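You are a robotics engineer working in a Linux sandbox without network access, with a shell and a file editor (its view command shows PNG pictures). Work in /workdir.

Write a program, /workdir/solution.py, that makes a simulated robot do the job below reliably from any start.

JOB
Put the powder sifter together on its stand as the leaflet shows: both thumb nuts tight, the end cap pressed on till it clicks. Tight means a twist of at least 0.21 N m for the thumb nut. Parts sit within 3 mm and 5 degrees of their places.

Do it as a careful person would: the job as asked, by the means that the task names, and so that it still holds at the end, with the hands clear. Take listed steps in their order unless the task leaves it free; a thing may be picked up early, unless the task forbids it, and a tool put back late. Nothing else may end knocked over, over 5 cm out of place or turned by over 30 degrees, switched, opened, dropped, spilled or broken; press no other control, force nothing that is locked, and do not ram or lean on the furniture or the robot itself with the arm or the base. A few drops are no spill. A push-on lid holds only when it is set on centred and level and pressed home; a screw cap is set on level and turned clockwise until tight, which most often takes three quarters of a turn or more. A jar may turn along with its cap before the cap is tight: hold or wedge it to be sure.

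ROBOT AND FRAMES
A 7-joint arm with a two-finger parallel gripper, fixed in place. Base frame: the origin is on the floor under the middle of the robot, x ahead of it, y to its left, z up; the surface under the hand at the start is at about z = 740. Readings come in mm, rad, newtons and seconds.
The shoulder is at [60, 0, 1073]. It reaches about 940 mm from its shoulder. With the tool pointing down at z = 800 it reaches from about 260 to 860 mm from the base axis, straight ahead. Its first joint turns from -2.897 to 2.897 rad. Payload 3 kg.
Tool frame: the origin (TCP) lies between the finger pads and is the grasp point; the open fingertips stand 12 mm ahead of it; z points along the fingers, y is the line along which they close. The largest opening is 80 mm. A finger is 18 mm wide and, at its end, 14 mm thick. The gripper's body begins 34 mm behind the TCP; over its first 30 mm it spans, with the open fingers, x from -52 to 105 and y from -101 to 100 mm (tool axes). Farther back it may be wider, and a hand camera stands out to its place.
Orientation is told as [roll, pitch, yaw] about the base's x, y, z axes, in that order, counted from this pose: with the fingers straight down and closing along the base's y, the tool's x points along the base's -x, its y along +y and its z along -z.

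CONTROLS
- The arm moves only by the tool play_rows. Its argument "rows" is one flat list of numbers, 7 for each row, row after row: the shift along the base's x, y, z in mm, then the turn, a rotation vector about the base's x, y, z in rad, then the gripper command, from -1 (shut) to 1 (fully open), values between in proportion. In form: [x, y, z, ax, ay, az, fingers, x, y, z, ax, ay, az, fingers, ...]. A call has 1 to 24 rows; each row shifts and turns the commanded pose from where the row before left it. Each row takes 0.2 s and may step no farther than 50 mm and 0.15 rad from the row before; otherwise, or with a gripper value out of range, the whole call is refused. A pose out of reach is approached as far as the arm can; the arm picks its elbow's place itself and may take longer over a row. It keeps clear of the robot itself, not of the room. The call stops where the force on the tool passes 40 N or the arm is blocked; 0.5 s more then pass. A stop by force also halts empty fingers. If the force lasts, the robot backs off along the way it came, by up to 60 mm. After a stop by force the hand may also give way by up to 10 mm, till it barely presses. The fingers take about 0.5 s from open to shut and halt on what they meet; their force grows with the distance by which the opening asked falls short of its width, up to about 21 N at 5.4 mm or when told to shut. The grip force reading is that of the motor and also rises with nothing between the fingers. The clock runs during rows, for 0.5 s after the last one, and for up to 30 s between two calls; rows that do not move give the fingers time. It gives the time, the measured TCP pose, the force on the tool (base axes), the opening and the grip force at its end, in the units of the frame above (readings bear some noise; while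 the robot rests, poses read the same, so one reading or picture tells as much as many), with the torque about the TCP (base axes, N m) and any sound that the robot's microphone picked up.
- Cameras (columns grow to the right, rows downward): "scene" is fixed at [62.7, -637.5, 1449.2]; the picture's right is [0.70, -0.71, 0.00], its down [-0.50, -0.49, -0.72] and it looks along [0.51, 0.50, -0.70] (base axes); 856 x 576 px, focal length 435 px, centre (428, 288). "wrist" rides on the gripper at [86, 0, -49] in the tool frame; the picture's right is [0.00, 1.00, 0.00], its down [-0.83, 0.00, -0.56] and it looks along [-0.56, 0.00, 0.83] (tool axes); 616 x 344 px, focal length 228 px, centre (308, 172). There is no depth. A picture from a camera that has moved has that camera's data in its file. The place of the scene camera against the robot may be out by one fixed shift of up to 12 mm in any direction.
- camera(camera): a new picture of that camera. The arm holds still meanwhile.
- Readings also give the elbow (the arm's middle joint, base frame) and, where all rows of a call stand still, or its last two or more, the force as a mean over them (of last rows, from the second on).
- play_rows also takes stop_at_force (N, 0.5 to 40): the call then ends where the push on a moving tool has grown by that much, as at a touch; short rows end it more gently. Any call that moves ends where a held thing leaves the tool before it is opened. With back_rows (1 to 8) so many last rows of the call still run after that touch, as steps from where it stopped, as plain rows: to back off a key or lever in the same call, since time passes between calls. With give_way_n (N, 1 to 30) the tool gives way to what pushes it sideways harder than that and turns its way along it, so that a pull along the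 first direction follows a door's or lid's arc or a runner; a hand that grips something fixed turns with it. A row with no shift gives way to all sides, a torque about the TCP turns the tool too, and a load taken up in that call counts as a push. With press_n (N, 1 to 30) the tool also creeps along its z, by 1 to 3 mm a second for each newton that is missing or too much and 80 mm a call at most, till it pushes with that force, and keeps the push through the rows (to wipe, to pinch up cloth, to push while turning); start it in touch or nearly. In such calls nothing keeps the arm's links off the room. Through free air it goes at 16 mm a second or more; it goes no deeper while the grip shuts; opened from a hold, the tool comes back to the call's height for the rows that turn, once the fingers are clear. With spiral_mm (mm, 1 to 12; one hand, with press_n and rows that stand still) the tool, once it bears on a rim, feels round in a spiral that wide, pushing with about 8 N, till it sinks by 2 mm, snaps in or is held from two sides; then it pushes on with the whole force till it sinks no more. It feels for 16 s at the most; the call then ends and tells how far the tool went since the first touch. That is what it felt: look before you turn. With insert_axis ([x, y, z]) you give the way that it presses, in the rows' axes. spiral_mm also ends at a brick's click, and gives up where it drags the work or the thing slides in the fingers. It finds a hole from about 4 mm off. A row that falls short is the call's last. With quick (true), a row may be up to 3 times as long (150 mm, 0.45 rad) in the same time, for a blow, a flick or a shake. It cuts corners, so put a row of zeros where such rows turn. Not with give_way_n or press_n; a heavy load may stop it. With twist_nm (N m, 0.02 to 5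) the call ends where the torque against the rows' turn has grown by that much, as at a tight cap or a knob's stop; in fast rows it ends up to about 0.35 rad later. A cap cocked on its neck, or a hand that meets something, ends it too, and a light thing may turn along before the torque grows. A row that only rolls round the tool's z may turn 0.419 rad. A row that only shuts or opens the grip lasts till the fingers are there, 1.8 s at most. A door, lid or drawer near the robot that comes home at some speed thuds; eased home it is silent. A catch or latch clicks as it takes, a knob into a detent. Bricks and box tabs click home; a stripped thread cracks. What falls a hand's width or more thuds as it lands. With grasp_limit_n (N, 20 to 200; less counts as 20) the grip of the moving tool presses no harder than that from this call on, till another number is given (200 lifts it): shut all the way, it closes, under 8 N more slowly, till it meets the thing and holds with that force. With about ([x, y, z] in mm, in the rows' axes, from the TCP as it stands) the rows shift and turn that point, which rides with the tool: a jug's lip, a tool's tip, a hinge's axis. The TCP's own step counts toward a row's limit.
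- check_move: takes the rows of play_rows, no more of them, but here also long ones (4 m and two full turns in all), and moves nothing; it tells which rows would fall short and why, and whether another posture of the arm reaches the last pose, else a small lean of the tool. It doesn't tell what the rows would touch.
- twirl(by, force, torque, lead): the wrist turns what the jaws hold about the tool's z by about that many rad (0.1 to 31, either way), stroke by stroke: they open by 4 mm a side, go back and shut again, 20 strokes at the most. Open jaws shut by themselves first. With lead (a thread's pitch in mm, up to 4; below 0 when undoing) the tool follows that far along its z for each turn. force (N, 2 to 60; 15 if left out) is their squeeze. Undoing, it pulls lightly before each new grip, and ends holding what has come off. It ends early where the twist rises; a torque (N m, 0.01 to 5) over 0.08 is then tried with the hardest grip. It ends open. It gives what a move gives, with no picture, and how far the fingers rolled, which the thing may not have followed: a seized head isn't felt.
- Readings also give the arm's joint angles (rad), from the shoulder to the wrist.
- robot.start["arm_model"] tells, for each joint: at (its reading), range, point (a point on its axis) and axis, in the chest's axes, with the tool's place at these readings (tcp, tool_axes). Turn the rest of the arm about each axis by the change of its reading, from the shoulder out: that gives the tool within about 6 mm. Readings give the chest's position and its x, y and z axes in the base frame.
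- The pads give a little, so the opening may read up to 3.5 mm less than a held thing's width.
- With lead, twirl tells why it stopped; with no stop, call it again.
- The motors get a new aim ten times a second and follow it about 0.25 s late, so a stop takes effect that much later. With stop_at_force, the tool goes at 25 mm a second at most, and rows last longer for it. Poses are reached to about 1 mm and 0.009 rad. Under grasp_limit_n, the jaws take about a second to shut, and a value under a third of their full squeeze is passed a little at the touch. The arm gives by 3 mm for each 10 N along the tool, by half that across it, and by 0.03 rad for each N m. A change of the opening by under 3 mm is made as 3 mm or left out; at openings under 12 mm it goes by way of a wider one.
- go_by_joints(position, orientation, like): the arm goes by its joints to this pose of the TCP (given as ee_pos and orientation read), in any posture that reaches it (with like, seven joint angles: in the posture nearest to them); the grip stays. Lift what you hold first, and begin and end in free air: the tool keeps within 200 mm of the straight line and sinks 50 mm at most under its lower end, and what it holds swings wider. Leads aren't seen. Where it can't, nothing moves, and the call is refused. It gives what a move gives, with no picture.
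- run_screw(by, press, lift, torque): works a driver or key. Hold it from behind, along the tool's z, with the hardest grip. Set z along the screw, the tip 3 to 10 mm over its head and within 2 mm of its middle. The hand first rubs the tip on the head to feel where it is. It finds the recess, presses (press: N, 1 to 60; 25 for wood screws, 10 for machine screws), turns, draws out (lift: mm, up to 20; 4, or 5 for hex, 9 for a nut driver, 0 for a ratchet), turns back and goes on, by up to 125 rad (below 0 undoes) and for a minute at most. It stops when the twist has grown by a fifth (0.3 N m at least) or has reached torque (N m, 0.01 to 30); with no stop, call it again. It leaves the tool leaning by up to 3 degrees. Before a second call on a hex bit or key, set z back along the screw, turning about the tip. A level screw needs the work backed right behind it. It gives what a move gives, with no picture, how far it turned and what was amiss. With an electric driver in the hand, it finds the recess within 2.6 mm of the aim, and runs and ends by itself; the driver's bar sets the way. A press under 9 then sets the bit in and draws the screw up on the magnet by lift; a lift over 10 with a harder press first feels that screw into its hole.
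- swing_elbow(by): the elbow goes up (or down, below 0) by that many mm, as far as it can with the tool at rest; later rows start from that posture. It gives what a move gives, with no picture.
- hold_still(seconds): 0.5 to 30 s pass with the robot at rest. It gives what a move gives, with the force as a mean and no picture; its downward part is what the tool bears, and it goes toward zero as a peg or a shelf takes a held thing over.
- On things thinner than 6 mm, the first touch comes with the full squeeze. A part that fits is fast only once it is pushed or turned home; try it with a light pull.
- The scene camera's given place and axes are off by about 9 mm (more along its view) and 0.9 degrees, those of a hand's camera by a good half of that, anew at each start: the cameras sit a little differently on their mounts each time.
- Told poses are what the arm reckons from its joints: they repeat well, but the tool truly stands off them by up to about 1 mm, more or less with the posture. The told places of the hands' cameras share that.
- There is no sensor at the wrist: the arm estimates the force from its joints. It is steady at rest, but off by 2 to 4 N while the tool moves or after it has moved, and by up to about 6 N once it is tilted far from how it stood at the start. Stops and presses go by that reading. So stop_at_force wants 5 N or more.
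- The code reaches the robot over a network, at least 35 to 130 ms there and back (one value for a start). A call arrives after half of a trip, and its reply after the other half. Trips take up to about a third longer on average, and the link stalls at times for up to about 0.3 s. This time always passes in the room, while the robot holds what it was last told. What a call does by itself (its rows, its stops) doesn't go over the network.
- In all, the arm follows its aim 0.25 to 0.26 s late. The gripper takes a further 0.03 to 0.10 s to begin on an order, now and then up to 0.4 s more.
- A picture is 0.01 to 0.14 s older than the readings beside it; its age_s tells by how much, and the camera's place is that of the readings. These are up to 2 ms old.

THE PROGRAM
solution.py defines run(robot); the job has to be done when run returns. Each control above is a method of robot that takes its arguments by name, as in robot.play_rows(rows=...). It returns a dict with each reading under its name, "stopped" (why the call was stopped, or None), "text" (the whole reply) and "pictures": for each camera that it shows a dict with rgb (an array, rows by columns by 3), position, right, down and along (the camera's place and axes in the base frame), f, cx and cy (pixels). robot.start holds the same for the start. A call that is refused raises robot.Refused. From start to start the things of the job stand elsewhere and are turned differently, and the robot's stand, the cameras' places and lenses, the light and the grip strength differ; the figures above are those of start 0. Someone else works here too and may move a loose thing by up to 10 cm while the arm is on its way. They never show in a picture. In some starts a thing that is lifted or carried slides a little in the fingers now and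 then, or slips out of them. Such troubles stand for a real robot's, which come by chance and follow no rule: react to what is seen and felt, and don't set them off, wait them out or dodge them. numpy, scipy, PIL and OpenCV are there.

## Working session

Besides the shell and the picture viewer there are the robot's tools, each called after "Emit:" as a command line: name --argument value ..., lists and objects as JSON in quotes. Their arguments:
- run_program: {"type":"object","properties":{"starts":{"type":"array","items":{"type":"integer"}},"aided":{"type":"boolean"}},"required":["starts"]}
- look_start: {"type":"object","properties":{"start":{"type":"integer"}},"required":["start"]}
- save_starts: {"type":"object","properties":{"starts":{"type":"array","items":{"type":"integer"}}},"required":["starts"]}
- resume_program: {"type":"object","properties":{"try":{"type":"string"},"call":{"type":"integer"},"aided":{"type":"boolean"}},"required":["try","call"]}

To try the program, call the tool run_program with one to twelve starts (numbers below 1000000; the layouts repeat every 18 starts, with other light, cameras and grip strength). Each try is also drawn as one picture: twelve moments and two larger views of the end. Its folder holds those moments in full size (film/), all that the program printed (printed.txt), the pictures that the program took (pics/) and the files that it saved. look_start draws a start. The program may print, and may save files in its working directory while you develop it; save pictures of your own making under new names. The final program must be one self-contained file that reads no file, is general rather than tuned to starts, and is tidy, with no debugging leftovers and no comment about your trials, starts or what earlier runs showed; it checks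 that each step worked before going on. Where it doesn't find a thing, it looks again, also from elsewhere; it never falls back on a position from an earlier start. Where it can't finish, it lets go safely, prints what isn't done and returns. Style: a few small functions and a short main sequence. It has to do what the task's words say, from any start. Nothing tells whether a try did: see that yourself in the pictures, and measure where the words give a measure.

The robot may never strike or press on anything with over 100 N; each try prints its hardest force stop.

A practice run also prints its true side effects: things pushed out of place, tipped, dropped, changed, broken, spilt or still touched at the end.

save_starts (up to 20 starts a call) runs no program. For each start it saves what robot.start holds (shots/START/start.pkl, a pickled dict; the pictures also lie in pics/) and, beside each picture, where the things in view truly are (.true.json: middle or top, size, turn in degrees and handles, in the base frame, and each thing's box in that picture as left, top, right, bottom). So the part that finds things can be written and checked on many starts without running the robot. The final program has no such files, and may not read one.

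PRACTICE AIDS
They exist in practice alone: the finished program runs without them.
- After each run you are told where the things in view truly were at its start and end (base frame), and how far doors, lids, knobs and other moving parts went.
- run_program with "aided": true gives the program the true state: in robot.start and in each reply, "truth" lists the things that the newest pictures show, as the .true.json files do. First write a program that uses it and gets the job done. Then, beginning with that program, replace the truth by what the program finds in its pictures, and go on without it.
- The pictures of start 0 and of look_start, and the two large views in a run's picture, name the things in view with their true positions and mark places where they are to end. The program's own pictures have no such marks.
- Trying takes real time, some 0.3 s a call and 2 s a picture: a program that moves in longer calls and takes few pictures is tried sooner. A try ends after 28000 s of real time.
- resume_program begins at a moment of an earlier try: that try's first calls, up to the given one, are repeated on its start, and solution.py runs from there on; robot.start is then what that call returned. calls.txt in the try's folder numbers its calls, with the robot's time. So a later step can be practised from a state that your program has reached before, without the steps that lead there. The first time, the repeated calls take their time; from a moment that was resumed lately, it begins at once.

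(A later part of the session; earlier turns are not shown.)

```bash
cd /workdir; cat dev/p2_parts.py
```

```text
# ---------------------------------------------------------------- the parts (origin: middle of the underside)

TABLE_Z, BASE_TOP, POST_X, STUD_TOP = 740.0, 12.0, 80.0, 192.0


def stand_shape():
    shape = Shape(3.0).box((-99.5, -49.5, 0), (99.5, 49.5, 11.5))
    shape.lathe([(34.3, 12), (34.3, 18), (30.3, 18), (28.6, 15), (28.6, 12)], rings=(1, 2, 3))
    post = [(9.4, 12), (9.4, 105), (6.5, 105), (6.5, 164.4), (3.9, 164.4), (3.9, 191), (2.9, STUD_TOP), (0, STUD_TOP)]
    for x in (-POST_X, POST_X):
        shape.lathe(post, rings=(1, 3, 6), flanks=(0, 2, 4), x=x)
    return shape


def cradle_shape():
    shape = Shape().lathe([(37.4, 0), (47, 0), (47, 12), (37.7, 12), (36.7, 10.9), (36.7, 1)], rings=(0, 3, 4))
    for side in (-1, 1):
        shape.box((66 * side - 27, -11.7, 0.4), (66 * side + 27, 11.7, 11.6), edges=False).ring(7.4, 11.6, POST_X * side)
        for z, rounded in ((0, 0.4), (12, 11.6)):
            shape.ring(47, z, arc=np.pi / 2 * side + np.array([-1.31, 1.31]))
            shape.line(*[(x * side, y, rounded) for x, y in ((45.5, -11.7), (92.7, -11.7), (92.7, 11.7), (45.5, 11.7))])
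    return shape


def cup_shape():
    return Shape().lathe([(0, 0), (27.5, 0), (27.5, 60), (26.1, 60), (26.1, 2), (0, 2)], rings=(1, 2, 3), flanks=(1,))


def hopper_shape():
    profile = [(22.3, 0), (35.8, 15.6), (35.8, 29), (43.1, 29), (43.1, 72), (41, 72), (41, 32), (33.5, 32), (20, 0)]
    return Shape().lathe(profile, rings=(0, 1, 3, 4, 5), flanks=(0, 1, 3))


def disc_shape():
    profile = [(0, 0), (39, 0), (39, 5), (35, 5), (9, 5), (4, 5), (4, 36.6), (2.6, 38), (0, 38)]
    return Shape(1.5).lathe(profile, rings=(1, 2, 3, 4, 7), flanks=(5,))


def paddle_shape():
    shape = Shape(1.2).lathe([(8, 0), (8, 38.5), (5.1, 38.5), (5.1, 51.6), (0, 51.6)], rings=(0, 1, 3), flanks=(0, 2))
    shape.box((-36.9, -1.5, 1), (36.9, 1.5, 12.8)).box((-3.4, -3.4, 51.6), (3.4, 3.4, 63.7))
    return shape.lathe([(3, 63.7), (3, 71), (2, 72), (0, 72)], rings=(2,), flanks=(0,))


def bar_shape():
    shape = Shape(0.8).ring(4.6, 11.8, -POST_X).ring(4.6, 11.8, POST_X).ring(5.7, 11.8)
    shape.spacing = 3.0
    return shape.box((-93, -12, 0), (93, 12, 11.8))


def nut_shape():
    profile = [(8.5, 0), (8.5, 6.1), (14.4, 6.1), (13.6, 15.8), (8.7, 16), (7.4, 16), (4.1, 16), (4.1, 0)]
    return Shape(1.0).lathe(profile, rings=(0, 2, 3, 4, 5, 6), flanks=(0, 2))


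def crank_shape():
    shape = Shape(1.2).box((-11, -10.9, 0), (53, 10.9, 11.6))
    shape.line(*[(x, y, 11.6) for x, y in ((4, 4), (-4, 4), (-4, -4), (4, -4), (4, 4))])
    return shape.lathe([(7, 12), (8, 14), (8, 36), (5.7, 39), (0, 39)], flanks=(1,), x=42)


def cap_shape():
    return Shape(0.8).lathe([(3.3, 7), (3.3, 0), (9.1, 0), (9.1, 13), (5, 14.5), (0, 15)], rings=(1, 2, 3), flanks=(2,))


def disk(r0, r1, z, x=0.0):
    """Points spread over a level annulus."""
    r, a = np.meshgrid(np.linspace(r0, r1, 3), np.arange(24) * np.pi / 12)
    return np.c_[x + (r * np.cos(a)).ravel(), (r * np.sin(a)).ravel(), np.full(r.size, z)]


def strip(x0, x1, y0, y1, z):
    """Points spread over a level rectangle."""
    x, y = np.meshgrid(np.linspace(x0, x1, 24), np.linspace(y0, y1, 3))
    return np.c_[x.ravel(), y.ravel(), np.full(x.size, z)]


def sides(length, gap, z=0.0, x=0.0):
    """Points along both sides of a part that lies along x."""
    return np.vstack([strip(x - length / 2, x + length / 2, side * gap, side * (gap + 4), z)[::2] for side in (-1, 1)])


def kind(name, shape, radius, height, period, key, *patches, foot=0.0):
    """period: the turn after which it looks the same (0: round); key: a point in its first colour patch."""
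    return SimpleNamespace(name=name, shape=shape, radius=radius, height=height, period=period,
                           cloud=shape.cloud(), key=np.array(key, float), patches=patches, foot=foot)


STAND = kind("stand", stand_shape(), 112, STUD_TOP, np.pi, (0, 42, 12),
             ("black", sides(190, 40, 12)), ("black", disk(2, 18, 12)), ("table", sides(200, 64)),
             ("table", np.vstack([sides(12, 30, x=x) for x in (-118, 118)])))
CUP = kind("catch cup", cup_shape(), 28, 60, 0, (0, 0, 60), ("grey", disk(6, 23, 60)), ("table", disk(33, 38, 60)))
CRADLE = kind("hopper cradle", cradle_shape(), 94, 12, np.pi, (56, 0, 12), ("red", disk(40, 44, 12)),
              ("red", strip(50, 90, -9, 9, 12)), ("red", strip(-90, -50, -9, 9, 12)), ("table", disk(5, 22, 0)))
HOPPER = kind("sifter hopper", hopper_shape(), 43, 72, 0, (38, 0, 72),
              ("beige", disk(30, 41, 72)), ("table", disk(48, 54, 72)))
DISC = kind("sieve disc", disc_shape(), 39, 38, 0, (0, 0, 5), ("grey", disk(12, 37, 5)), ("table", disk(45, 50, 2)))
PADDLE = kind("sifter paddle", paddle_shape(), 42, 72, np.pi, (0, 0, 20),
              ("blue", strip(-34, 34, 0, 0, 8)), ("blue", disk(0, 3, 22)), ("wood", sides(50, 20)), foot=12.0)
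BAR = kind("bridge bar", bar_shape(), 94, 12, np.pi, (12, 0, 12), ("red", strip(-90, -10, -8, 8, 12)),
           ("red", strip(10, 90, -8, 8, 12)), ("table", sides(170, 24, 4)))
NUT = kind("thumb nut", nut_shape(), 15, 16, 0, (6, 0, 16),
           ("brass", disk(5, 6.5, 16)), ("black", disk(10.5, 12.5, 16)), ("table", disk(20, 24, 12)))
CRANK = kind("sifter crank", crank_shape(), 54, 39, 2 * np.pi, (12, 0, 12),
             ("blue", strip(-9, 26, -8, 8, 12)), ("wood", disk(0, 4, 32, 42)), ("table", sides(56, 20, 4, 20)))
BLOCK = kind("peg block", Shape().box((-30, -30, -12), (30, 30, 0)).lathe([(4, 0), (4, 16)], flanks=(0,)), 43, 16,
             np.pi / 2, (0, 0, 0), ("wood", sides(50, 20)))
CAP = kind("end cap", cap_shape(), 9, 15, 0, (0, 0, 13), ("yellow", disk(1, 7, 13)), ("table", disk(14, 18, 10)))


# ---------------------------------------------------------------- finding parts

def grid(*axes):
    return np.stack(np.meshgrid(*axes, indexing="ij"), -1).reshape(-1, len(axes))


def span(half, step):
    return np.arange(-round(half / step), round(half / step) + 1) * step


def levels(places):
    """Level poses for rows of x, y, z, yaw."""
    poses = np.tile(np.eye(4), (len(places), 1, 1))
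    poses[:, :3, :3] = Rotation.from_rotvec(np.outer(places[:, 3], UP)).as_matrix()
    poses[:, :3, 3] = places[:, :3]
    return poses


def colour_match(view, part, poses):
    """How well the picture has the part's colours, for each pose."""
    local = (inv(view.camera) @ poses).astype(np.float32)
    score = np.ones(len(poses))
    for colour, points in part.patches:
        alive = np.flatnonzero(score > 0.05)
        spots = points.astype(np.float32) @ local[alive, :3, :3].transpose(0, 2, 1) + local[alive, None, :3, 3]
        uv = view.pixels(spots)
        inside = view.inside(uv)
        score[alive] *= (sample(view.colour(colour), uv) * inside).sum(1) / np.maximum(inside.sum(1), 0.5 * len(points))
    return score


def candidates(view, part, around, reach, most):
    """Level poses near around (x, y, table height) at which the part's colours show, with their scores."""
    step = np.clip(part.radius / 12, 2, 5)
    spots = grid(span(reach, step), span(reach, step), [part.foot + part.key[2]]) + around
    spots = spots[sample(view.colour(part.patches[0][0]), view.pixels(carry(inv(view.camera), spots))) > 0.4]
    yaws = np.arange(0, 2 * np.pi, 1.6 * step / part.radius) if part.period else [0.0]
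    spots = spots[::len(spots) * len(yaws) // 150000 + 1]
    if not len(spots):
        return []
    poses = levels(np.c_[np.repeat(spots, len(yaws), 0), np.tile(yaws, len(spots))]) @ pose(-part.key)
    scores = np.concatenate([colour_match(view, part, chunk) for chunk in np.array_split(poses, len(poses) // 30000 + 1)])
    found = []
    while len(found) < most and scores.max() > 0.12:
        found.append((scores.max(), poses[scores.argmax()]))
        scores[norm(poses[:, :2, 3] - found[-1][1][:2, 3], axis=1) < min(1.5 * part.radius, 50)] = 0
    return found


def fit_level(views, part, T, reach=6.0, rise=0.3):
    """The level pose near T whose edges fit the pictures best, and the share of the edges that was found."""
    turn = 1.0 / part.radius if part.period else 0.0
    step = max(reach / 6, 0.5)
    yaws = span(reach, 1.5 * step) * turn if part.period else [0.0]
    poses = T @ levels(grid(span(reach, step), span(reach, step), [0.0], yaws))
    T = poses[likeness(views, part.shape, poses, 1.0).argmax()]
    if part is BAR:
        poses = T @ levels(grid(span(5 * reach, 0.7), [0.0], [0.0], [0.0]))
        T = poses[likeness(views, part.shape, poses, 1.0).argmax()]
    x, share, _ = refine(lambda x: [(view, part.shape, T @ level(*x)) for view in views],
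                         np.zeros(4), (3, 3, rise, 3 * turn + 1e-6), (2, 1.5, 1, 1))
    return T @ level(*x), share


def fit_free(views, part, T, spread, reaches=(3, 2, 1.5, 1, 1)):
    """The same for any pose near T; spread tells how far it may be off, as 3 shifts and 3 turns."""
    x, share, _ = refine(lambda x: [(view, part.shape, T @ pose(x[:3], x[3:])) for view in views], np.zeros(6), spread, reaches)
    return T @ pose(x[:3], x[3:]), share


def search(view, part, around, reach, most=4):
    """Where the picture shows the part standing on the table: (score, pose), best first."""
    found = []
    for colour, T in candidates(view, part, around, reach, most):
        T, share = fit_level([view], part, T)
        found.append((share * np.sqrt(min(colour, colour_match(view, part, T[None])[0])), T))
    return sorted(found, key=lambda f: -f[0])


# How a part may come to rest after a fall: roll and pitch in degrees, and its height over the table.
RESTS = {
    CUP.name: [(roll, 0, 0) for roll in (0, 12, 78, 90, 102, 180)],
    CRADLE.name: [(0, 0, 0), (0, 8, 0), (8, 0, 0)],
    HOPPER.name: [(roll, 0, 0) for roll in (0, 25, 50, 65, 90, 180)],
    DISC.name: [(0, 0, 0), (12, 0, 0), (138, 0, 0)],
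    PADDLE.name: [(0, 0, 0), (0, 0, PADDLE.foot), (90, 0, 0), (98, 0, 0)],
    BAR.name: [(0, 0, 0), (0, 6, 0), (90, 0, 0)],
    NUT.name: [(roll, 0, 0) for roll in (0, 46, 90, 180)],
    CRANK.name: [(0, 0, 0), (97, 0, 0), (-97, 0, 0), (0, 150, 0)],
    CAP.name: [(roll, 0, 0) for roll in (0, 90, 180)],
}
OPEN_ENDS = {CUP.name: CUP.height, CAP.name: 0}


def resting(part, T, height):
    """The pose, raised or lowered till the part's lowest point is at that height."""
    return pose((height - carry(T, part.cloud)[:, 2].min()) * UP) @ T


def hollowness(views, part, T):
    """How much darker the open end of the cup or the cap looks than its closed end."""
    total = 0.0
    for view, z in product(views, (0, part.height)):
        spots = carry(T, disk(0, 0.7 * part.radius, z))
        sight = view.camera[:3, 3] - spots[0]
        facing = max(np.sign(z - 1) * sight @ T[:3, 2] / norm(sight), 0) * view.clear(spots).all()
        brightness = np.percentile(sample(view.tint, view.pixels(carry(inv(view.camera), spots)))[:, 2], 20)
        total += facing * (0.45 * abs(T[2, 2]) - 0.9 - brightness) * (1 if z == OPEN_ENDS[part.name] else -1)
    return total


def fit_fallen(views, part, around):
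    """The pose of a part that lies any way up near around (x, y, table height), and the share of its edges found."""
    masks = [cv2.GaussianBlur(view.colour(part.patches[0][0]) + 1 - view.colour("table"), (0, 0), 1.5) / 2 for view in views]
    middle = part.cloud.mean(0)
    core = (middle + 0.93 * (part.cloud - middle))[::len(part.cloud) // 80 + 1]

    def filled(poses):
        local = [inv(view.camera) @ poses for view in views]
        return np.mean([sample(mask, view.pixels(core @ T[:, :3, :3].transpose(0, 2, 1) + T[:, None, :3, 3])).mean(1)
                        for view, mask, T in zip(views, masks, local)], axis=0)

    def best_near(T, reach, step, blur):
        poses = levels(grid(span(reach, step), span(reach, step), [0], [0])) @ T
        scores = likeness(views, part.shape, poses, blur) + 0.5 * filled(poses)
        return scores.max(), poses[scores.argmax()]

    rough, fitted = [], []
    for roll, pitch, lift in RESTS[part.name]:
        for yaw in np.arange(0, 2 * np.pi, min(5 / part.radius, 0.26)) if part.period or roll % 180 else [0]:
            T = level(*around, yaw) @ pose(turn=np.radians((roll, pitch, 0))) @ pose(-middle)
            rough.append(best_near(resting(part, T, around[2] + lift), 15 + part.radius / 5, 2.5, 2.0))
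    for _, T in sorted(rough, key=lambda f: -f[0])[:16]:
        T, share = fit_free(views, part, best_near(T, 3, 1, 1.0)[1], (2, 2, 2, 0.05, 0.05, 0.05))
        count = sum(len(view.edges(part.shape, T)[0]) for view in views)
        fitted.append(((share - 0.4) * count * filled(T[None])[0], T, share))
    _, T, share = max(fitted, key=lambda f: f[0])
    if (part is CUP or part is CAP and abs(T[2, 2]) < 0.5) and hollowness(views, part, T) < 0:
        T = T @ pose((0, 0, part.height), (np.pi, 0, 0))
    return T, share
```

```bash
cd /workdir; cat dev/p3_hand.py dev/p4_calib.py
```

```text
# ---------------------------------------------------------------- the hand
# The hand's frame sits at the TCP with z up the fingers, y along their closing line and the camera behind, at -x.

SHOULDER = np.array([60.0, 0.0, 1073.0])
PINCH = np.array([0.0, 0.0, -6.5])  # the point about which a flat part tips between the pads
CAMERA_AT = np.array([-86.0, 0.0, 49.0])
CAMERA_DIP = np.radians(56)
ELBOW_PLAY = 0.3  # how far the wrist may be swivelled round the tool, as the arm picks its elbow's place itself


class Trouble(Exception):
    """Something did not work out."""


def bearing(at):
    return np.arctan2(at[1] - SHOULDER[1], at[0] - SHOULDER[0])


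def twist_of(T):
    """The hand's yaw, counted from straight out, within the turn that the last joint can make."""
    return wrap(yaw_of(T) - bearing(T[:3, 3]) - np.pi / 4) + np.pi / 4


def stretch_of(T):
    """Distance from the shoulder to the wrist; the arm is straight at 719."""
    out = T[:3, 3] + 207 * T[:3, 2] - SHOULDER
    along = out @ T[:3, 2]
    return np.hypot(along, np.sqrt(out @ out - along ** 2) - 88)


def arm_at(T):
    """With the elbow up: the wrist's place, its hinge, the way from it to the elbow, and how far the hinge is swivelled."""
    up, top = T[:3, 2], T[:3, 3] + 207 * T[:3, 2]
    out, left, _ = level(yaw=bearing(top))[:3, :3].T
    reach, stretch = top - 88 * out - SHOULDER, np.clip(stretch_of(T), 225, 715)
    rise = min(np.arccos((stretch ** 2 + 47600) / (786 * stretch)) + 0.21 - np.arctan2(reach[2], reach @ out), 1.4)
    forearm = np.sin(rise) * UP - np.cos(rise) * out
    hinge = np.cross(forearm, up) / norm(np.cross(forearm, up))
    return top + 88 * np.cross(up, hinge), hinge, forearm, np.arctan2(hinge @ np.cross(forearm, left), hinge @ left)


def roll_of(T):
    """The hand's turn against the wrist's hinge."""
    hinge = arm_at(T)[1]
    return twist_of(T) + wrap(np.arctan2(hinge @ T[:3, 0], hinge @ T[:3, 1]) - twist_of(T))


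def reachable(T):
    return all(-1.92 < t < 3.48 for t in (twist_of(T), roll_of(T))) and abs(arm_at(T)[3]) < 1.15 and 225 < stretch_of(T) < 708


def within_reach(T):
    """The pose, drawn towards or away from the robot if it is too far or too near."""
    out = np.r_[np.cos(bearing(T[:3, 3])), np.sin(bearing(T[:3, 3])), 0]
    for _ in range(100):
        if 230 < stretch_of(T) < 705:
            break
        T = pose(out * 3 * np.sign(500 - stretch_of(T))) @ T
    return T


def raised(T, by):
    return pose(by * UP) @ T


def gaps(T, width, points):
    """How far the points and the table stay from the hand's fingertips, fingers, body, camera and neck, and from the wrist."""
    local = carry(inv(T), points)
    local[:, 1] = np.abs(local[:, 1])
    boxes = [((-10, width / 2, -12), (10, width / 2 + 15, 8)), ((-11, width / 2, 8), (11, width / 2 + 27, 34)),
             ((-26, -1, 34), (26, 102, 100)), ((-108, -1, 34), (53, 21, 100)), ((-48, -1, 100), (48, 100, 260))]
    found = []
    for (low, high), spare in zip(boxes, (8, 2, 2, 2, 2)):
        out = np.maximum(low - local, local - high)
        lowest = T[2, 3] - abs(T[2, 1]) * high[1] + np.minimum(T[2, :3] * low, T[2, :3] * high)[::2].sum()
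        found.append((norm(np.maximum(out, 0), axis=1) + np.minimum(out.max(1), 0)).min(initial=lowest - TABLE_Z + spare))
    wrist, hinge, forearm, _ = arm_at(T)
    near = points[norm(points - wrist, axis=1) < 230]
    offset = np.vstack([carry(T @ level(yaw=swivel) @ inv(T), near) for swivel in (-ELBOW_PLAY, 0, ELBOW_PLAY)]) - wrist
    for way, first, last in ((hinge, -10, 85), (forearm, 0, 200)):
        offset -= np.outer(np.clip(offset @ way, first, last), way)
    return np.r_[found, norm(offset, axis=1).min(initial=155) - 56]


def awkwardness(T, width, points):
    """A cost for holding the hand at T: it grows near the points and near the ends of the arm's range."""
    if not reachable(T):
        return np.inf
    short = np.maximum((7, 10, 16, 16, 16, 12) - gaps(T, width, points), 0)
    return (short ** 2).sum() + 3 * (twist_of(T) - 0.5) ** 2 + max(stretch_of(T) - 690, 0)


def looking_at(target, yaw, distance, dip=CAMERA_DIP):
    """The hand pose from which the camera looks at target, dip below the horizon."""
    T = level(yaw=yaw) @ pose(turn=(0, dip - CAMERA_DIP, 0))
    sight = np.array([np.cos(dip) * np.cos(yaw), np.cos(dip) * np.sin(yaw), -np.sin(dip)])
    return pose(target - distance * sight - T[:3, :3] @ CAMERA_AT) @ T


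def underside(width):
    """Points on the underside of the fingers, the body and the camera."""
    return np.vstack([grid((-10, 10), (-width / 2 - 15, 0, width / 2 + 15), [-12]), grid([0], (-width / 2 - 27, width / 2 + 27), [8]),
                      grid((-26, 26), span(102, 17), [34]), grid(np.arange(-108, 54, 16), (-21, 21), [34]),
                      grid((-48, 48), span(100, 20), [100])])


def finger_shape(width):
    shape = Shape()
    for side in (-1, 1):
        for thick, half, z0, z1 in ((16, 10.5, -13.5, 12), (30, 12, 8, 40)):
            y0, y1 = sorted((side * (width / 2 - 0.5), side * (width / 2 + thick)))
            shape.box((-half, y0, z0), (half, y1, z1), edges=False)
    return shape


class Hand:
    """Moves the gripper and takes pictures with its camera."""

    def __init__(self, robot):
        self.robot, self.reply = robot, robot.start
        self.fingers, self.sounds = 1.0, ""
        self.mount = inv(self.pose) @ View(robot.start["pictures"]["wrist"]).camera

    @property
    def pose(self):
        return pose(self.reply["ee_pos"], Rotation.from_euler("xyz", self.reply["orientation"]).as_rotvec())

    @property
    def width(self):
        return self.reply["gripper_width"]

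    @property
    def force(self):
        return np.array(self.reply["ft_force"])

    def call(self, name, **options):
        self.reply = getattr(self.robot, name)(**options)
        self.sounds += str(self.reply.get("heard", ""))
        return self.reply

    def play(self, steps, **options):
        """Plays rows of (shift, turn); returns why they were stopped, if they were."""
        for first in range(0, len(steps), 24):
            rows = [float(v) for step in steps[first:first + 24] for v in (*step, self.fingers)]
            if self.call("play_rows", rows=rows, **options)["stopped"]:
                return self.reply["stopped"]
        return None

    def line(self, goals, stride):
        """Poses, a row apart, along straight lines through the goals; the wrist turns the way it can go."""
        def numbers(T):
            return np.r_[T[:3, 3], turn_of(level(yaw=-yaw_of(T)) @ T), twist_of(T)]

        way = [self.pose]
        for goal in goals:
            a, b = numbers(way[-1]), numbers(goal)
            swing = wrap(yaw_of(goal) - yaw_of(way[-1]) - (b[6] - a[6])) + b[6] - a[6]
            count = int(max(norm(b[:3] - a[:3]) / stride, (abs(swing) + norm(b[3:6] - a[3:6])) / 0.135)) + 1
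            yaw = yaw_of(way[-1])
            for share in np.arange(1, count + 1) / count:
                c = a + share * (b - a)
                way.append(level(*c[:3], yaw + share * swing) @ pose(turn=c[3:6]))
        return way

    def move(self, *goals, stride=45.0, **options):
        way = self.line(goals, stride)
        return self.play([np.r_[b[:3, 3] - a[:3, 3], turn_of(b @ inv(a))] for a, b in zip(way, way[1:])], **options)

    def settle(self, goal, tries=5):
        """Moves to goal, and again while that may bring the hand closer."""
        for attempt in range(tries):
            self.move(goal, stride=20)
            if (norm((self.pose - goal)[:2, 3]) < 0.42 + 0.08 * attempt
                    and norm(turn_of(inv(goal) @ self.pose)) < 0.007 + 0.001 * attempt):
                return
        if norm((self.pose - goal)[:3, 3]) > 4 or norm(turn_of(inv(goal) @ self.pose)) > 0.06:
            raise Trouble("the arm does not get where it should")

    def slide(self, distances, **options):
        """Straight up (or down, below 0) in steps of these lengths."""
        return self.play([np.r_[0, 0, distance, 0, 0, 0] for distance in distances], **options)

    def raise_elbow(self):
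        """Brings the arm back into the upright plane through its shoulder, where arm_at() takes it to be."""
        aside = (self.reply["elbow"] - SHOULDER) @ level(yaw=bearing(arm_at(self.pose)[0]))[:3, 1]
        if abs(aside) > 35:
            self.call("swing_elbow", by=300)
            note("  elbow", aside, (self.reply["elbow"] - SHOULDER) @ level(yaw=bearing(arm_at(self.pose)[0]))[:3, 1], self.reply["joint angles"], wrap(self.reply["joint angles"][6] + roll_of(self.pose)), self.reply["stopped"])

    def unwind(self):
        """Goes high up and there, by the joints, into the arm's plain posture."""
        yaw = bearing(self.pose[:3, 3])
        self.move(within_reach(raised(self.pose, max(1050 - self.pose[2, 3], 0))), pose(SHOULDER) @ level(yaw=yaw) @ level(450, 0, 30))
        self.call("go_by_joints", position=self.reply["ee_pos"], orientation=self.reply["orientation"], like=[yaw, -0.25, 0, 2.25, 0, 1.15, 0])
        note("  unwound", self.reply["joint angles"], self.reply["stopped"])

    def open(self, width):
        self.fingers = float(np.clip(width / 40 - 1, -1, 1))
        self.slide([0, 0, 0])

    def look(self, screens=()):
        view = View(self.robot.camera(camera="wrist")["pictures"]["wrist"])
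        view.hand, view.camera = self.pose, self.pose @ self.mount
        view.screens = [(finger_shape(self.width), view.hand), *screens]
        return view


# ---------------------------------------------------------------- calibration on the stand

def sight_stand(view, guess):
    """Where a camera that is not yet calibrated sees the stand, or None."""
    for _, T in candidates(view, STAND, guess[:3, 3], 70, 1):
        T = T @ level(yaw=np.pi * (T[:3, 0] @ guess[:3, 0] < 0))
        sight = (T[:3, 3] - view.camera[:3, 3]) / (view.camera[2, 3] - T[2, 3])
        for wide, deep, step in ((12, 20, 2.0), (3, 5, 0.8)):
            places = grid(span(wide, step), span(wide, step), span(deep, 2 * step), span(wide / 160, step / 120))
            places[:, :2] -= np.outer(places[:, 2], T[:2, :2].T @ sight[:2])
            poses = T @ levels(places)
            T = poses[likeness([view], STAND.shape, poses, 0.7 * step).argmax()]
        T, share = fit_free([view], STAND, T, (5, 5, 5, 0.02, 0.02, 0.02))
        if share > 0.45:
            return T
    return None


def solve_mount(sightings, guess):
    """How the camera sits off its told place, and the stand's pose, from (view, pose seen) pairs.

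    The unknowns are 6 numbers for the camera, 4 for the stand and 6 for the small error of each hand pose.
    """
    marks = grid([-90, 90], [-40, 40], [10, 120])
    spread = np.r_[10, 10, 10, 0.015, 0.015, 0.015, 50, 50, 1.0, 0.2, np.tile(np.repeat([0.3, 0.0015], 3), len(sightings))]

    def seen(x):
        errors = x[10:].reshape(-1, 6)
        cameras = [view.hand @ pose(e[:3], e[3:]) @ inv(view.hand) @ view.camera @ pose(x[:3], x[3:6])
                   for (view, _), e in zip(sightings, errors)]
        return [(view, STAND.shape, view.camera @ inv(camera) @ guess @ level(*x[6:10]))
                for (view, _), camera in zip(sightings, cameras)]

    def misfit(x):
        apart = [carry(T, marks) - carry(sighted, marks) for (_, _, T), (_, sighted) in zip(seen(x), sightings)]
        return np.r_[np.ravel(apart), x / spread]

    x = least_squares(misfit, 0 * spread, x_scale=spread, loss="soft_l1").x
    x, share, _ = refine(seen, x, spread, (2, 1.5, 1, 1, 1), 0 * x)
    return pose(x[:3], x[3:6]), guess @ level(*x[6:10]), share


def find_stand(hand):
    """A rough pose of the stand, its x axis to the robot's right."""
    views = [View(picture) for picture in hand.robot.start["pictures"].values()]
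    start = hand.pose[:3, 3]
    for swing in (0.0, -0.7, -1.4, 0.7, None):
        found = [f for view in views for f in candidates(view, STAND, (0, 0, TABLE_Z), 900, 1)]
        score, T = max(found, key=lambda f: f[0], default=(0, None))
        if score > 0.5:
            return T @ level(yaw=np.pi * (np.sin(yaw_of(T) - bearing(T[:3, 3])) > 0))
        if swing is not None:
            yaw = bearing(start) + swing
            hand.move(level(SHOULDER[0] + 430 * np.cos(yaw), 430 * np.sin(yaw), 1080, yaw))
            views = [hand.look()]
    raise Trouble("the stand is not to be seen")


def calibrate(hand, guess):
    """Looks at the stand from several sides, corrects the camera's mount and returns the stand's pose and the views."""
    out, sightings = yaw_of(guess) + np.pi / 2, []
    sides_seen = [(0, 290, 38), (-1.1, 300, 56), (0.5, 290, 85), (1.3, 300, 56), (2.8, 300, 56),
                  (2.0, 330, 56), (0.7, 330, 45), (-0.5, 330, 70)]
    for swing, distance, dip in sides_seen:
        hand.move(within_reach(looking_at(guess[:3, 3] + 70 * UP, out + swing, distance, np.radians(dip))))
        view = hand.look()
        seen = sight_stand(view, guess)
        if seen is not None:
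            sightings.append((view, seen))
        if len(sightings) >= 5:
            error, stand, share = solve_mount(sightings, guess)
            note("mount", error[:3, 3], 1e3 * turn_of(error), stand[:3, 3], np.degrees(yaw_of(stand)), share)
            if share > 0.6:
                hand.mount = hand.mount @ error
                for view, _ in sightings:
                    view.camera = view.camera @ error
                return stand, [view for view, _ in sightings]
    raise Trouble("the hand camera could not be calibrated on the stand")
```

```bash
cd /workdir; sed -n 1,380p dev/p5_job.py
```

```text
# ---------------------------------------------------------------- the leaflet's steps

def step(part, seat, entries, holds, on=None, x=0.0, proud=0.0):
    """One part's way from the table to its seat.

    seat, x: its place on the stand; entries: the heights above the seat at which it has to enter something;
    holds: where it can be gripped, best first; on: the part that it is centred on;
    proud: how far it stays above its seat till it is turned or pressed home.
    """
    return SimpleNamespace(part=part, seat=level(x, 0, seat), entries=entries, holds=holds, on=on, proud=proud)


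def hold(at, width, ways=2, around=0.0):
    """A place for the TCP, what the opening reads there, and in how many ways the hand can be turned on it."""
    return [(level(yaw=around) @ level(*at, 2 * np.pi * way / ways), width) for way in range(ways)]


TIGHT = 0.21  # N m

STEPS = [
    step(CUP, 12, (6,), [hold((0, 0, 50), 53.5, 1)]),
    step(CRADLE, 105, (87, 59.5), [hold((0, 41.8, 14), 10.5, around=a) for a in (0, 0.3, -0.3, 0.6, -0.6)]),
    step(HOPPER, 88, (13.5,), [hold((0, 42, 64), 3.5)], on=CRADLE),
    step(DISC, 120.5, (39.5,), [hold((0, 0, 30), 7.8, 1)]),
    step(PADDLE, 126, (32.5,), [hold((0, 0, 51.5), 9, 24)], on=DISC),
    step(BAR, 164.5, (32.5, 27.5, 24, 12), [hold((x, 0, 14), 23.8) for x in (0, 25, -25, 50, -50)]),
    step(NUT, 176.5, (15.5,), [hold((0, 0, 16), 27.8, 1)], x=-POST_X, proud=8),
    step(NUT, 176.5, (15.5,), [hold((0, 0, 16), 27.8, 1)], x=POST_X, proud=8),
    step(CRANK, 177, (20, 11.5), [hold((16, 0, 14), 21.8), hold((42, 0, 30), 15.5, 24)], on=BAR),
    step(CAP, 191, (7,), [hold((0, 0, 14), 17, 1)], on=CRANK, proud=1),
]


def turns(period):
    """The turns about z by multiples of period; by small steps if that is 0."""
    return [level(yaw=yaw) for yaw in np.arange(0, 2 * np.pi - 0.01, period or np.pi / 12)]


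def grips(job):
    """The ways to hold the part, plainest first: the hand's pose in the part's frame, the openings and a cost."""
    found = [SimpleNamespace(pose=raised(T, 8 * abs(lean)) @ pose(turn=(0, lean, 0)), width=width,
                             opening=min(width + 20, 76), cost=8 * rank + (250 if job.part is CRADLE else 150) * abs(lean))
             for rank, ways in enumerate(job.holds) for T, width in ways for lean in np.radians(span(28, 7))]
    return sorted(found, key=lambda grip: grip.cost)


# ---------------------------------------------------------------- what lies where

# Where the camera looks when it searches the table: x and y from the stand, and the turn from straight on.
OUTLOOKS = [(-290, 20, 0), (0, 20, 0), (290, 20, 0), (330, 90, 2.0), (0, 110, 2.9), (-330, 90, -1.2),
            (-250, -110, 1.2), (0, -120, 0.4), (250, -110, -1.0)]


def thing(part, T):
    return SimpleNamespace(part=part, pose=T)


def footprint(item):
    return carry(item.pose, np.vstack([points for colour, points in item.part.patches if colour != "table"]))[:, :2]


def bounds(views, stand):
    """Points on what bounds the bare table: the leaning leaflet, the tubs and the wall behind the stand, and its two ends."""
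    xs, ys = span(640, 10), np.arange(190, 620, 5)
    spots = carry(stand, grid(xs, ys, [0]))
    bare = np.max([sample(v.colour("table"), v.pixels(carry(inv(v.camera), spots))) for v in views], axis=0)
    _, labels, stats, _ = cv2.connectedComponentsWithStats((bare > 0.7).reshape(len(xs), -1).astype(np.uint8), connectivity=4)
    covered = (stats[labels, cv2.CC_STAT_AREA] < 200) | (labels == 0) | (ys > 500)
    feet = ys[cv2.morphologyEx(covered.astype(np.uint8), cv2.MORPH_OPEN, np.ones((5, 21))).argmax(1)]
    back = [(x, min(y + 0.55 * z, 545), z) for x, y in zip(xs, feet) for z in range(0, 280, 10)]
    return carry(stand, np.vstack([back, grid(xs[[0, -1]], span(400, 20), np.arange(0, 600, 20))]))


def points_of(things):
    return np.vstack([np.zeros((0, 3))] + [carry(t.pose, t.part.cloud) for t in things])


def cells(points):
    """Where the points lie on a map of the floor in centimetres."""
    return tuple(np.clip(np.round(points[:, :2] / 10).astype(int) + 150, 0, 299).T)


def relief(points, room):
    """A map of how high the points stand within room (cm) of each place."""
    heights = np.full((300, 300), TABLE_Z)
    np.maximum.at(heights, cells(points), points[:, 2])
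    return cv2.dilate(heights, cv2.getStructuringElement(cv2.MORPH_ELLIPSE, (2 * room + 1, 2 * room + 1)))


class Bench:
    """What is known of the stand, the parts on it, the things around it and the load in the hand."""

    def __init__(self, hand):
        self.hand, self.loose, self.built, self.idle, self.barred, self.load = hand, [], [], [], [], None
        guess = find_stand(hand)
        hand.unwind()
        self.stand, views = calibrate(hand, guess)
        self.backdrop = bounds(views + self.survey(), self.stand)

    def holding(self):
        return self.load is not None and self.hand.width > self.load.width - 2

    def fixed(self):
        return [thing(STAND, self.stand), *self.built]

    def things(self, but=None):
        return [t for t in self.fixed() + self.idle + self.loose if t is not but]

    def lacks(self, part):
        return sum(t.part is part for t in self.loose + self.built) < sum(job.part is part for job in STEPS)

    def forget(self, item):
        self.loose = [t for t in self.loose if t is not item]

    def surroundings(self, at, things):
        """The points that a hand coming straight down to that place has to keep clear of."""
        points = np.vstack([self.backdrop] + [points_of(things) - drop * UP for drop in range(0, 200, 40)])
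        return points[(norm(points[:, :2] - at[:2], axis=1) < 330) & (points[:, 2] > max(at[2] - 20, TABLE_Z - 5))]

    def vacant(self, new, but=None):
        """Whether no other known thing lies in that place."""
        return all(np.mean(norm(footprint(new)[:, None] - footprint(other), axis=2).min(1) < 12) < 0.25
                   for other in self.fixed() + self.loose if other is not but)

    def room(self, points, but=None):
        """How far the points are from all things, seen from above."""
        low = self.backdrop[self.backdrop[:, 2] < TABLE_Z + 15]
        return cKDTree(np.vstack([low, points_of(self.things(but))])[:, :2]).query(points[:, :2])[0]

    def clear_spot(self, but=None):
        """A roomy spot beside the stand, handy for the arm and well in from the table's edges."""
        places = grid(np.r_[-475:-199:25, 200:476:25], np.arange(-100, 151, 25), [0])
        spots = carry(self.stand, places)
        far = np.maximum(np.abs(norm((spots - SHOULDER)[:, :2], axis=1) - 550) - 110, 0)
        return spots[(np.minimum(self.room(spots, but), 135) - far - np.abs(places - (0, 50, 0)) @ (0.05, 0.1, 0)).argmax()]

    def penalty(self, T):
        """A cost for hand poses like those that have met something before."""
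        return 200 * sum(norm((T - old)[:3, 3]) < 20 and norm(turn_of(inv(old) @ T)) < 0.4 for old in self.barred)

    def look(self):
        carried = [thing(self.load.part, self.hand.pose @ self.load.held)] if self.load else []
        return self.hand.look([(t.part.shape, t.pose) for t in self.fixed() + carried])

    def look_at(self, target, swing, distance):
        """A picture of target from that side, taken from higher up if things are in the hand's way."""
        goal = within_reach(looking_at(target, bearing(target) + swing, distance))
        for _ in range(12):
            if gaps(goal, 80, self.surroundings(goal[:3, 3], self.things())).min() < 25:
                goal = within_reach(raised(goal, 20))
        self.travel(goal)
        return self.look()

    def travel(self, goal, opening=80):
        """To goal, and again in the plain posture if an empty hand gets there with the upper arm wound up."""
        self.cross(goal, opening)
        if self.load is None and abs(self.hand.reply["joint angles"][2]) > 1.3:
            self.hand.unwind()
            self.cross(goal, opening)

    def cross(self, goal, opening):
        """To goal, over the top of everything, where the fingers take that opening; a hand that leans far goes upright."""
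        way, points = [self.hand.pose, goal], points_of(self.things())
        a, b = (T[:2, 3] for T in way)
        share = np.clip((points[:, :2] - a) @ (b - a) / max(norm(b - a) ** 2, 1), 0, 1)
        near = norm(points[:, :2] - a - np.outer(share, b - a), axis=1) < 160
        if max(map(lean_of, way)) > 0.55:
            way[1:1] = [level(*T[:3, 3], yaw_of(T)) for T in way]
        load = carry(self.load.held, self.load.part.cloud) if self.load else np.zeros((1, 3))
        below = max(10, *[-(load @ T[2, :3]).min() for T in way])
        height = max(points[near, 2].max(initial=TABLE_Z + 90) + 30 + below, goal[2, 3])
        way = [raised(T, max(height - T[2, 3], 0)) for T in way]
        if opening > self.hand.width + 5:
            self.follow([], within_reach(way[0]))
        self.hand.fingers = opening / 40 - 1
        self.follow(way, goal)
        self.hand.raise_elbow()

    def convey(self, goal):
        """Turns the load and takes it to goal no higher than need be, so that it has little way to fall."""
        start, fixed = self.hand.pose, points_of(self.fixed() + self.idle)
        turned = pose(start[:3, 3]) @ level(yaw=twist_of(goal) - twist_of(start)) @ pose(-start[:3, 3]) @ start
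        way = self.hand.line([within_reach(turned), raised(goal, start[2, 3] - goal[2, 3])], 40)
        # Loose parts are given more room, as someone may have moved them.
        ground = np.maximum(relief(np.vstack([fixed, self.backdrop]), 3) + 20, relief(points_of(self.loose), 11) + 12)
        ground = np.minimum(ground, fixed[:, 2].max() + 30)
        under = np.vstack([underside(self.hand.width), carry(self.load.held, self.load.part.cloud)])
        lifts = [max((ground[cells(carry(T, under))] - carry(T, under)[:, 2]).max(), fixed[:, 2].max() + 70 - arm_at(T)[0][2], 0)
                 for T in way]
        lifts = maximum_filter1d(lifts, 3)
        note("  lifts", lifts.round())
        self.follow([raised(T, lift) for T, lift in zip(way, lifts)], goal)
        self.hand.raise_elbow()

    def follow(self, way, goal):
        stopped = self.hand.move(*map(within_reach, way), goal, stride=42)
        if stopped:
            raise Trouble(f"the arm was stopped on its way ({stopped})")

    def survey(self):
        """Looks over the table, from as many sides as it takes to see all the parts that are not yet fitted."""
        wanted, out = [job.part for job in STEPS[len(self.built):]], yaw_of(self.stand) + np.pi / 2
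        views, found = [], [(0.35, t) for t in self.loose]
        for x, y, swing in OUTLOOKS:
            self.travel(within_reach(looking_at(carry(self.stand, (x, y, 0)), out + swing, 400, np.radians(72))))
            views.append(self.look())
            found += [(score, thing(part, T)) for part in {p.name: p for p in wanted}.values()
                      for score, T in search(views[-1], part, self.stand[:3, 3], 620) if score > 0.25]
            self.loose, sure = [], 0
            for score, new in sorted(found, key=lambda f: -f[0]):
                if self.lacks(new.part) and self.vacant(new):
                    new.score = score
                    self.loose.append(new)
                    sure += score > 0.5
            if len(views) >= 3 and sure == len(wanted):
                break
        note("survey", len(views), *[f"{t.part.name.split()[-1]}{t.pose[:2, 3].round()}{t.score:.2f}" for t in self.loose])
        return views

    def spot(self, view, item):
        """Finds the item in the picture, where it was or where someone may have put it; tells whether it is there."""
        around = item.pose[:3, 3] - item.part.foot * UP
        found = [(score - norm((T - item.pose)[:2, 3]) / 1000, T) for score, T in search(view, item.part, around, 130)
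                 if self.vacant(thing(item.part, T), but=item)]
        T, share = fit_level([view], item.part, item.pose, reach=3)
        score, T = max(found + [(0.7 * share, T)], key=lambda f: f[0])
        if score > 0.33:
            turned = wrap(yaw_of(T) - yaw_of(item.pose), item.part.period) if item.part.period else 0.0
            item.pose = level(*T[:3, 3], yaw_of(item.pose) + turned)
        return score > 0.33


# ---------------------------------------------------------------- picking up

def easiest(poses, width, points):
    """The least awkward of these hand poses, with its cost."""
    return min(((T, awkwardness(T, width, points)) for T in poses), key=lambda option: option[1])


def choose_grip(bench, job, item, things, seat=None):
    """The grip that is least awkward among those things, and at the seat if one is given; and its cost."""
    here = bench.surroundings(item.pose[:3, 3], things)
    there = None if seat is None else bench.surroundings(seat[:3, 3], things)
    best, lowest = None, np.inf
    for grip in grips(job):
        if grip.cost >= lowest:
            break
        ways = [turn @ grip.pose for turn in turns(job.part.period)]
        T, cost = min(((T, grip.cost + bench.penalty(T) + awkwardness(T, grip.opening, here)) for T in item.pose @ ways),
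                      key=lambda option: option[1])
        if cost < lowest and seat is not None:
            cost += easiest(seat @ ways, grip.width + 10, there)[1]
        if cost < lowest:
            best, lowest, grip.pose = grip, cost, inv(item.pose) @ T
    return best, lowest


def approach(bench, job, item, seat):
    """Brings the open fingers just over the item and returns the grip to take."""
    hand, part = bench.hand, job.part
    for _ in range(4):
        planned = item.pose
        grip, cost = choose_grip(bench, job, item, bench.things(but=item), seat)
        if cost > 500:
            raise Trouble(f"the hand cannot get at the {part.name}")
        note("  grip", cost, grip.pose[:3, 3], "gaps", gaps(item.pose @ grip.pose, grip.opening, bench.surroundings(item.pose[:3, 3], bench.things(but=item))), "twist", twist_of(item.pose @ grip.pose), "lean", np.degrees(lean_of(grip.pose)), "stretch", stretch_of(item.pose @ grip.pose))
        over = part.height - grip.pose[2, 3] + 12 + 10 * lean_of(grip.pose)
        bench.travel(within_reach(raised(planned @ grip.pose, over + 75)), grip.opening)
        far = bench.look()
        if not bench.spot(far, item):
            break
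        for other in bench.loose:
            if other is not item and norm((other.pose - item.pose)[:2, 3]) < 200:
                was = other.pose
                bench.spot(far, other)
                if norm((other.pose - was)[:2, 3]) > 8: note("  NEIGHBOUR MOVED", other.part.name, (other.pose - was)[:2, 3])
        if norm(carry(item.pose, part.cloud) - carry(planned, part.cloud), axis=1).max() > 8:
            note("  MOVED", item.pose[:3, 3] - planned[:3, 3])
            continue
        hand.move(within_reach(raised(item.pose @ grip.pose, over + 10)), stride=25)
        near = bench.look()
        T = fit_level([far, near], part, item.pose, reach=3, rise=0.7)[0]
        share = fit_level([near], part, T, reach=2)[1]
        note("  approach", T[:3, 3] - planned[:3, 3], T[:3, 3], share)
        if share > 0.4:
            item.pose = T
            return grip
    bench.forget(item)
    raise Trouble(f"the {part.name} is not where it was seen")


def sight_load(view, load):
    """Finds how the load lies in the fingers: as it was taken, sunk and tipped, or slid in any way.

    The unknowns are 6 numbers in the hand's frame, how far the load has sunk and its spin about its own axis.
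    """
    def moved(x):
        return pose(x[:3] + x[6] * view.hand[2, :3] + PINCH, x[3:6]) @ pose(-PINCH) @ load.taken @ level(yaw=x[7])

    def sweep(x, ahead=0.0, tip=0.0, sink=0.0, spin=0.0):
        xs = x + grid(span(ahead, 0.5), [0], [0], [0], span(tip, 0.02), [0], span(sink, 0.5), span(spin, 0.005))
        likely = likeness([view], load.part.shape, view.hand @ np.array([moved(x) for x in xs]), 1.5)
        return xs[(likely - np.abs(xs) @ (0.005, 0, 0, 0, 0.1, 0, 0, 0.1)).argmax()]

    def fit(x, spread, reaches=(3, 2, 1.5, 1, 1, 1)):
        prior = x * np.eye(8)[4] * (abs(x[4]) > 0.1)
        return refine(lambda x: [(view, load.part.shape, view.hand @ moved(x))], x, spread, reaches, prior)[:2]

    firm, share = fit(np.zeros(8), (0.25, 0.6, 0.15, 0.003, 0.002, 0.01, 0.01, 1e-4))
    sunk, better = fit(sweep(np.zeros(8), tip=0.56, sink=14), (0.25, 0.6, 0.15, 0.003, 0.006, 0.01, 5, 1e-4))
    x, best = (sunk, better) if better > share + 0.1 else (firm, share)
    for start in (sunk, sweep(np.zeros(8), ahead=7, sink=10)) if max(share, better) < 0.75 else ():
        slid, better = fit(sweep(start, spin=0.15), (1, 1, 0.15, 0.03, 0.03, 0.01, 3, 0.03), (5, 3, 2, 1.5, 1, 1))
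        if better > max(best + 0.12, 0.62):
            x, best = slid, better
    note("  held", x[[0, 1, 2, 6]], np.degrees(x[[3, 4, 5, 7]]), share, best, "" if x is firm else "SUNK" if x is sunk else "SLID")
    load.held = moved(x)
    if x is not firm:
        load.taken = load.held


def check_load(bench):
    """Makes sure that the load is still in the fingers and sees how it lies there; returns the picture."""
    if not bench.holding():
        note("  EMPTY", bench.hand.width, bench.hand.pose[:3, 3], bench.hand.reply["stopped"])
        raise Trouble(f"the {bench.load.part.name} is not in the fingers")
    view = bench.look()
    sight_load(view, bench.load)
    return view


def take(bench, item, grip, goal):
    """Shuts the fingers on the item, which draws it to their middle, and lifts it."""
    hand = bench.hand
    hand.open(0)
    held = pose((0, (inv(goal) @ hand.pose)[1, 3], 0)) @ inv(hand.pose) @ item.pose
    bench.load = SimpleNamespace(part=item.part, width=grip.width, taken=held, held=held, home=item.pose)
    bench.forget(item)
    hand.slide([5, 10, 10, 10])
    check_load(bench)


def pick(bench, job, item, seat=None):
    """Takes the item off the table, in a grip that suits the seat."""
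    hand, part = bench.hand, job.part
    grip = approach(bench, job, item, seat)
    goal = item.pose @ grip.pose
    hand.settle(raised(goal, hand.pose[2, 3] - goal[2, 3]), tries=3)
    if hand.slide([(goal[2, 3] - hand.pose[2, 3]) / 8] * 8, stop_at_force=10):
        bench.forget(item)
        bench.barred.append(goal)
        raise Trouble(f"the hand met something over the {part.name}")
    if part is PADDLE and not bench.idle:
        bench.idle.append(thing(BLOCK, item.pose))
    take(bench, item, grip, goal)


# ---------------------------------------------------------------- seating

# Offsets that are tried in turn when a part does not go in.
NUDGES = [(0, 0), (0, 0), (1, 0), (-1, 0), (0, 1), (0, -1), (1.4, 1.4), (-1.4, -1.4), (1.4, -1.4), (-1.4, 1.4)]


def sight_stand_shift(bench, view):
    """The shift by which the picture shows the stand, and all on it, off its known place."""
    def shifted(x):
        return bench.stand @ level(*x) @ inv(bench.stand)

    x, share, _ = refine(lambda x: [(view, t.part.shape, shifted(x) @ t.pose) for t in bench.fixed()],
                         np.zeros(4), (1, 1, 0.3, 0.003))
    note("  drift", x[:3], np.degrees(x[3]), share)
    return shifted(x)


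def sight_seat_shift(bench, job, view):
    """The same for the seat of a part, which follows the part that it is centred on."""
    shift = sight_stand_shift(bench, view)
    for base in (t for t in bench.built if t.part is job.on):
```

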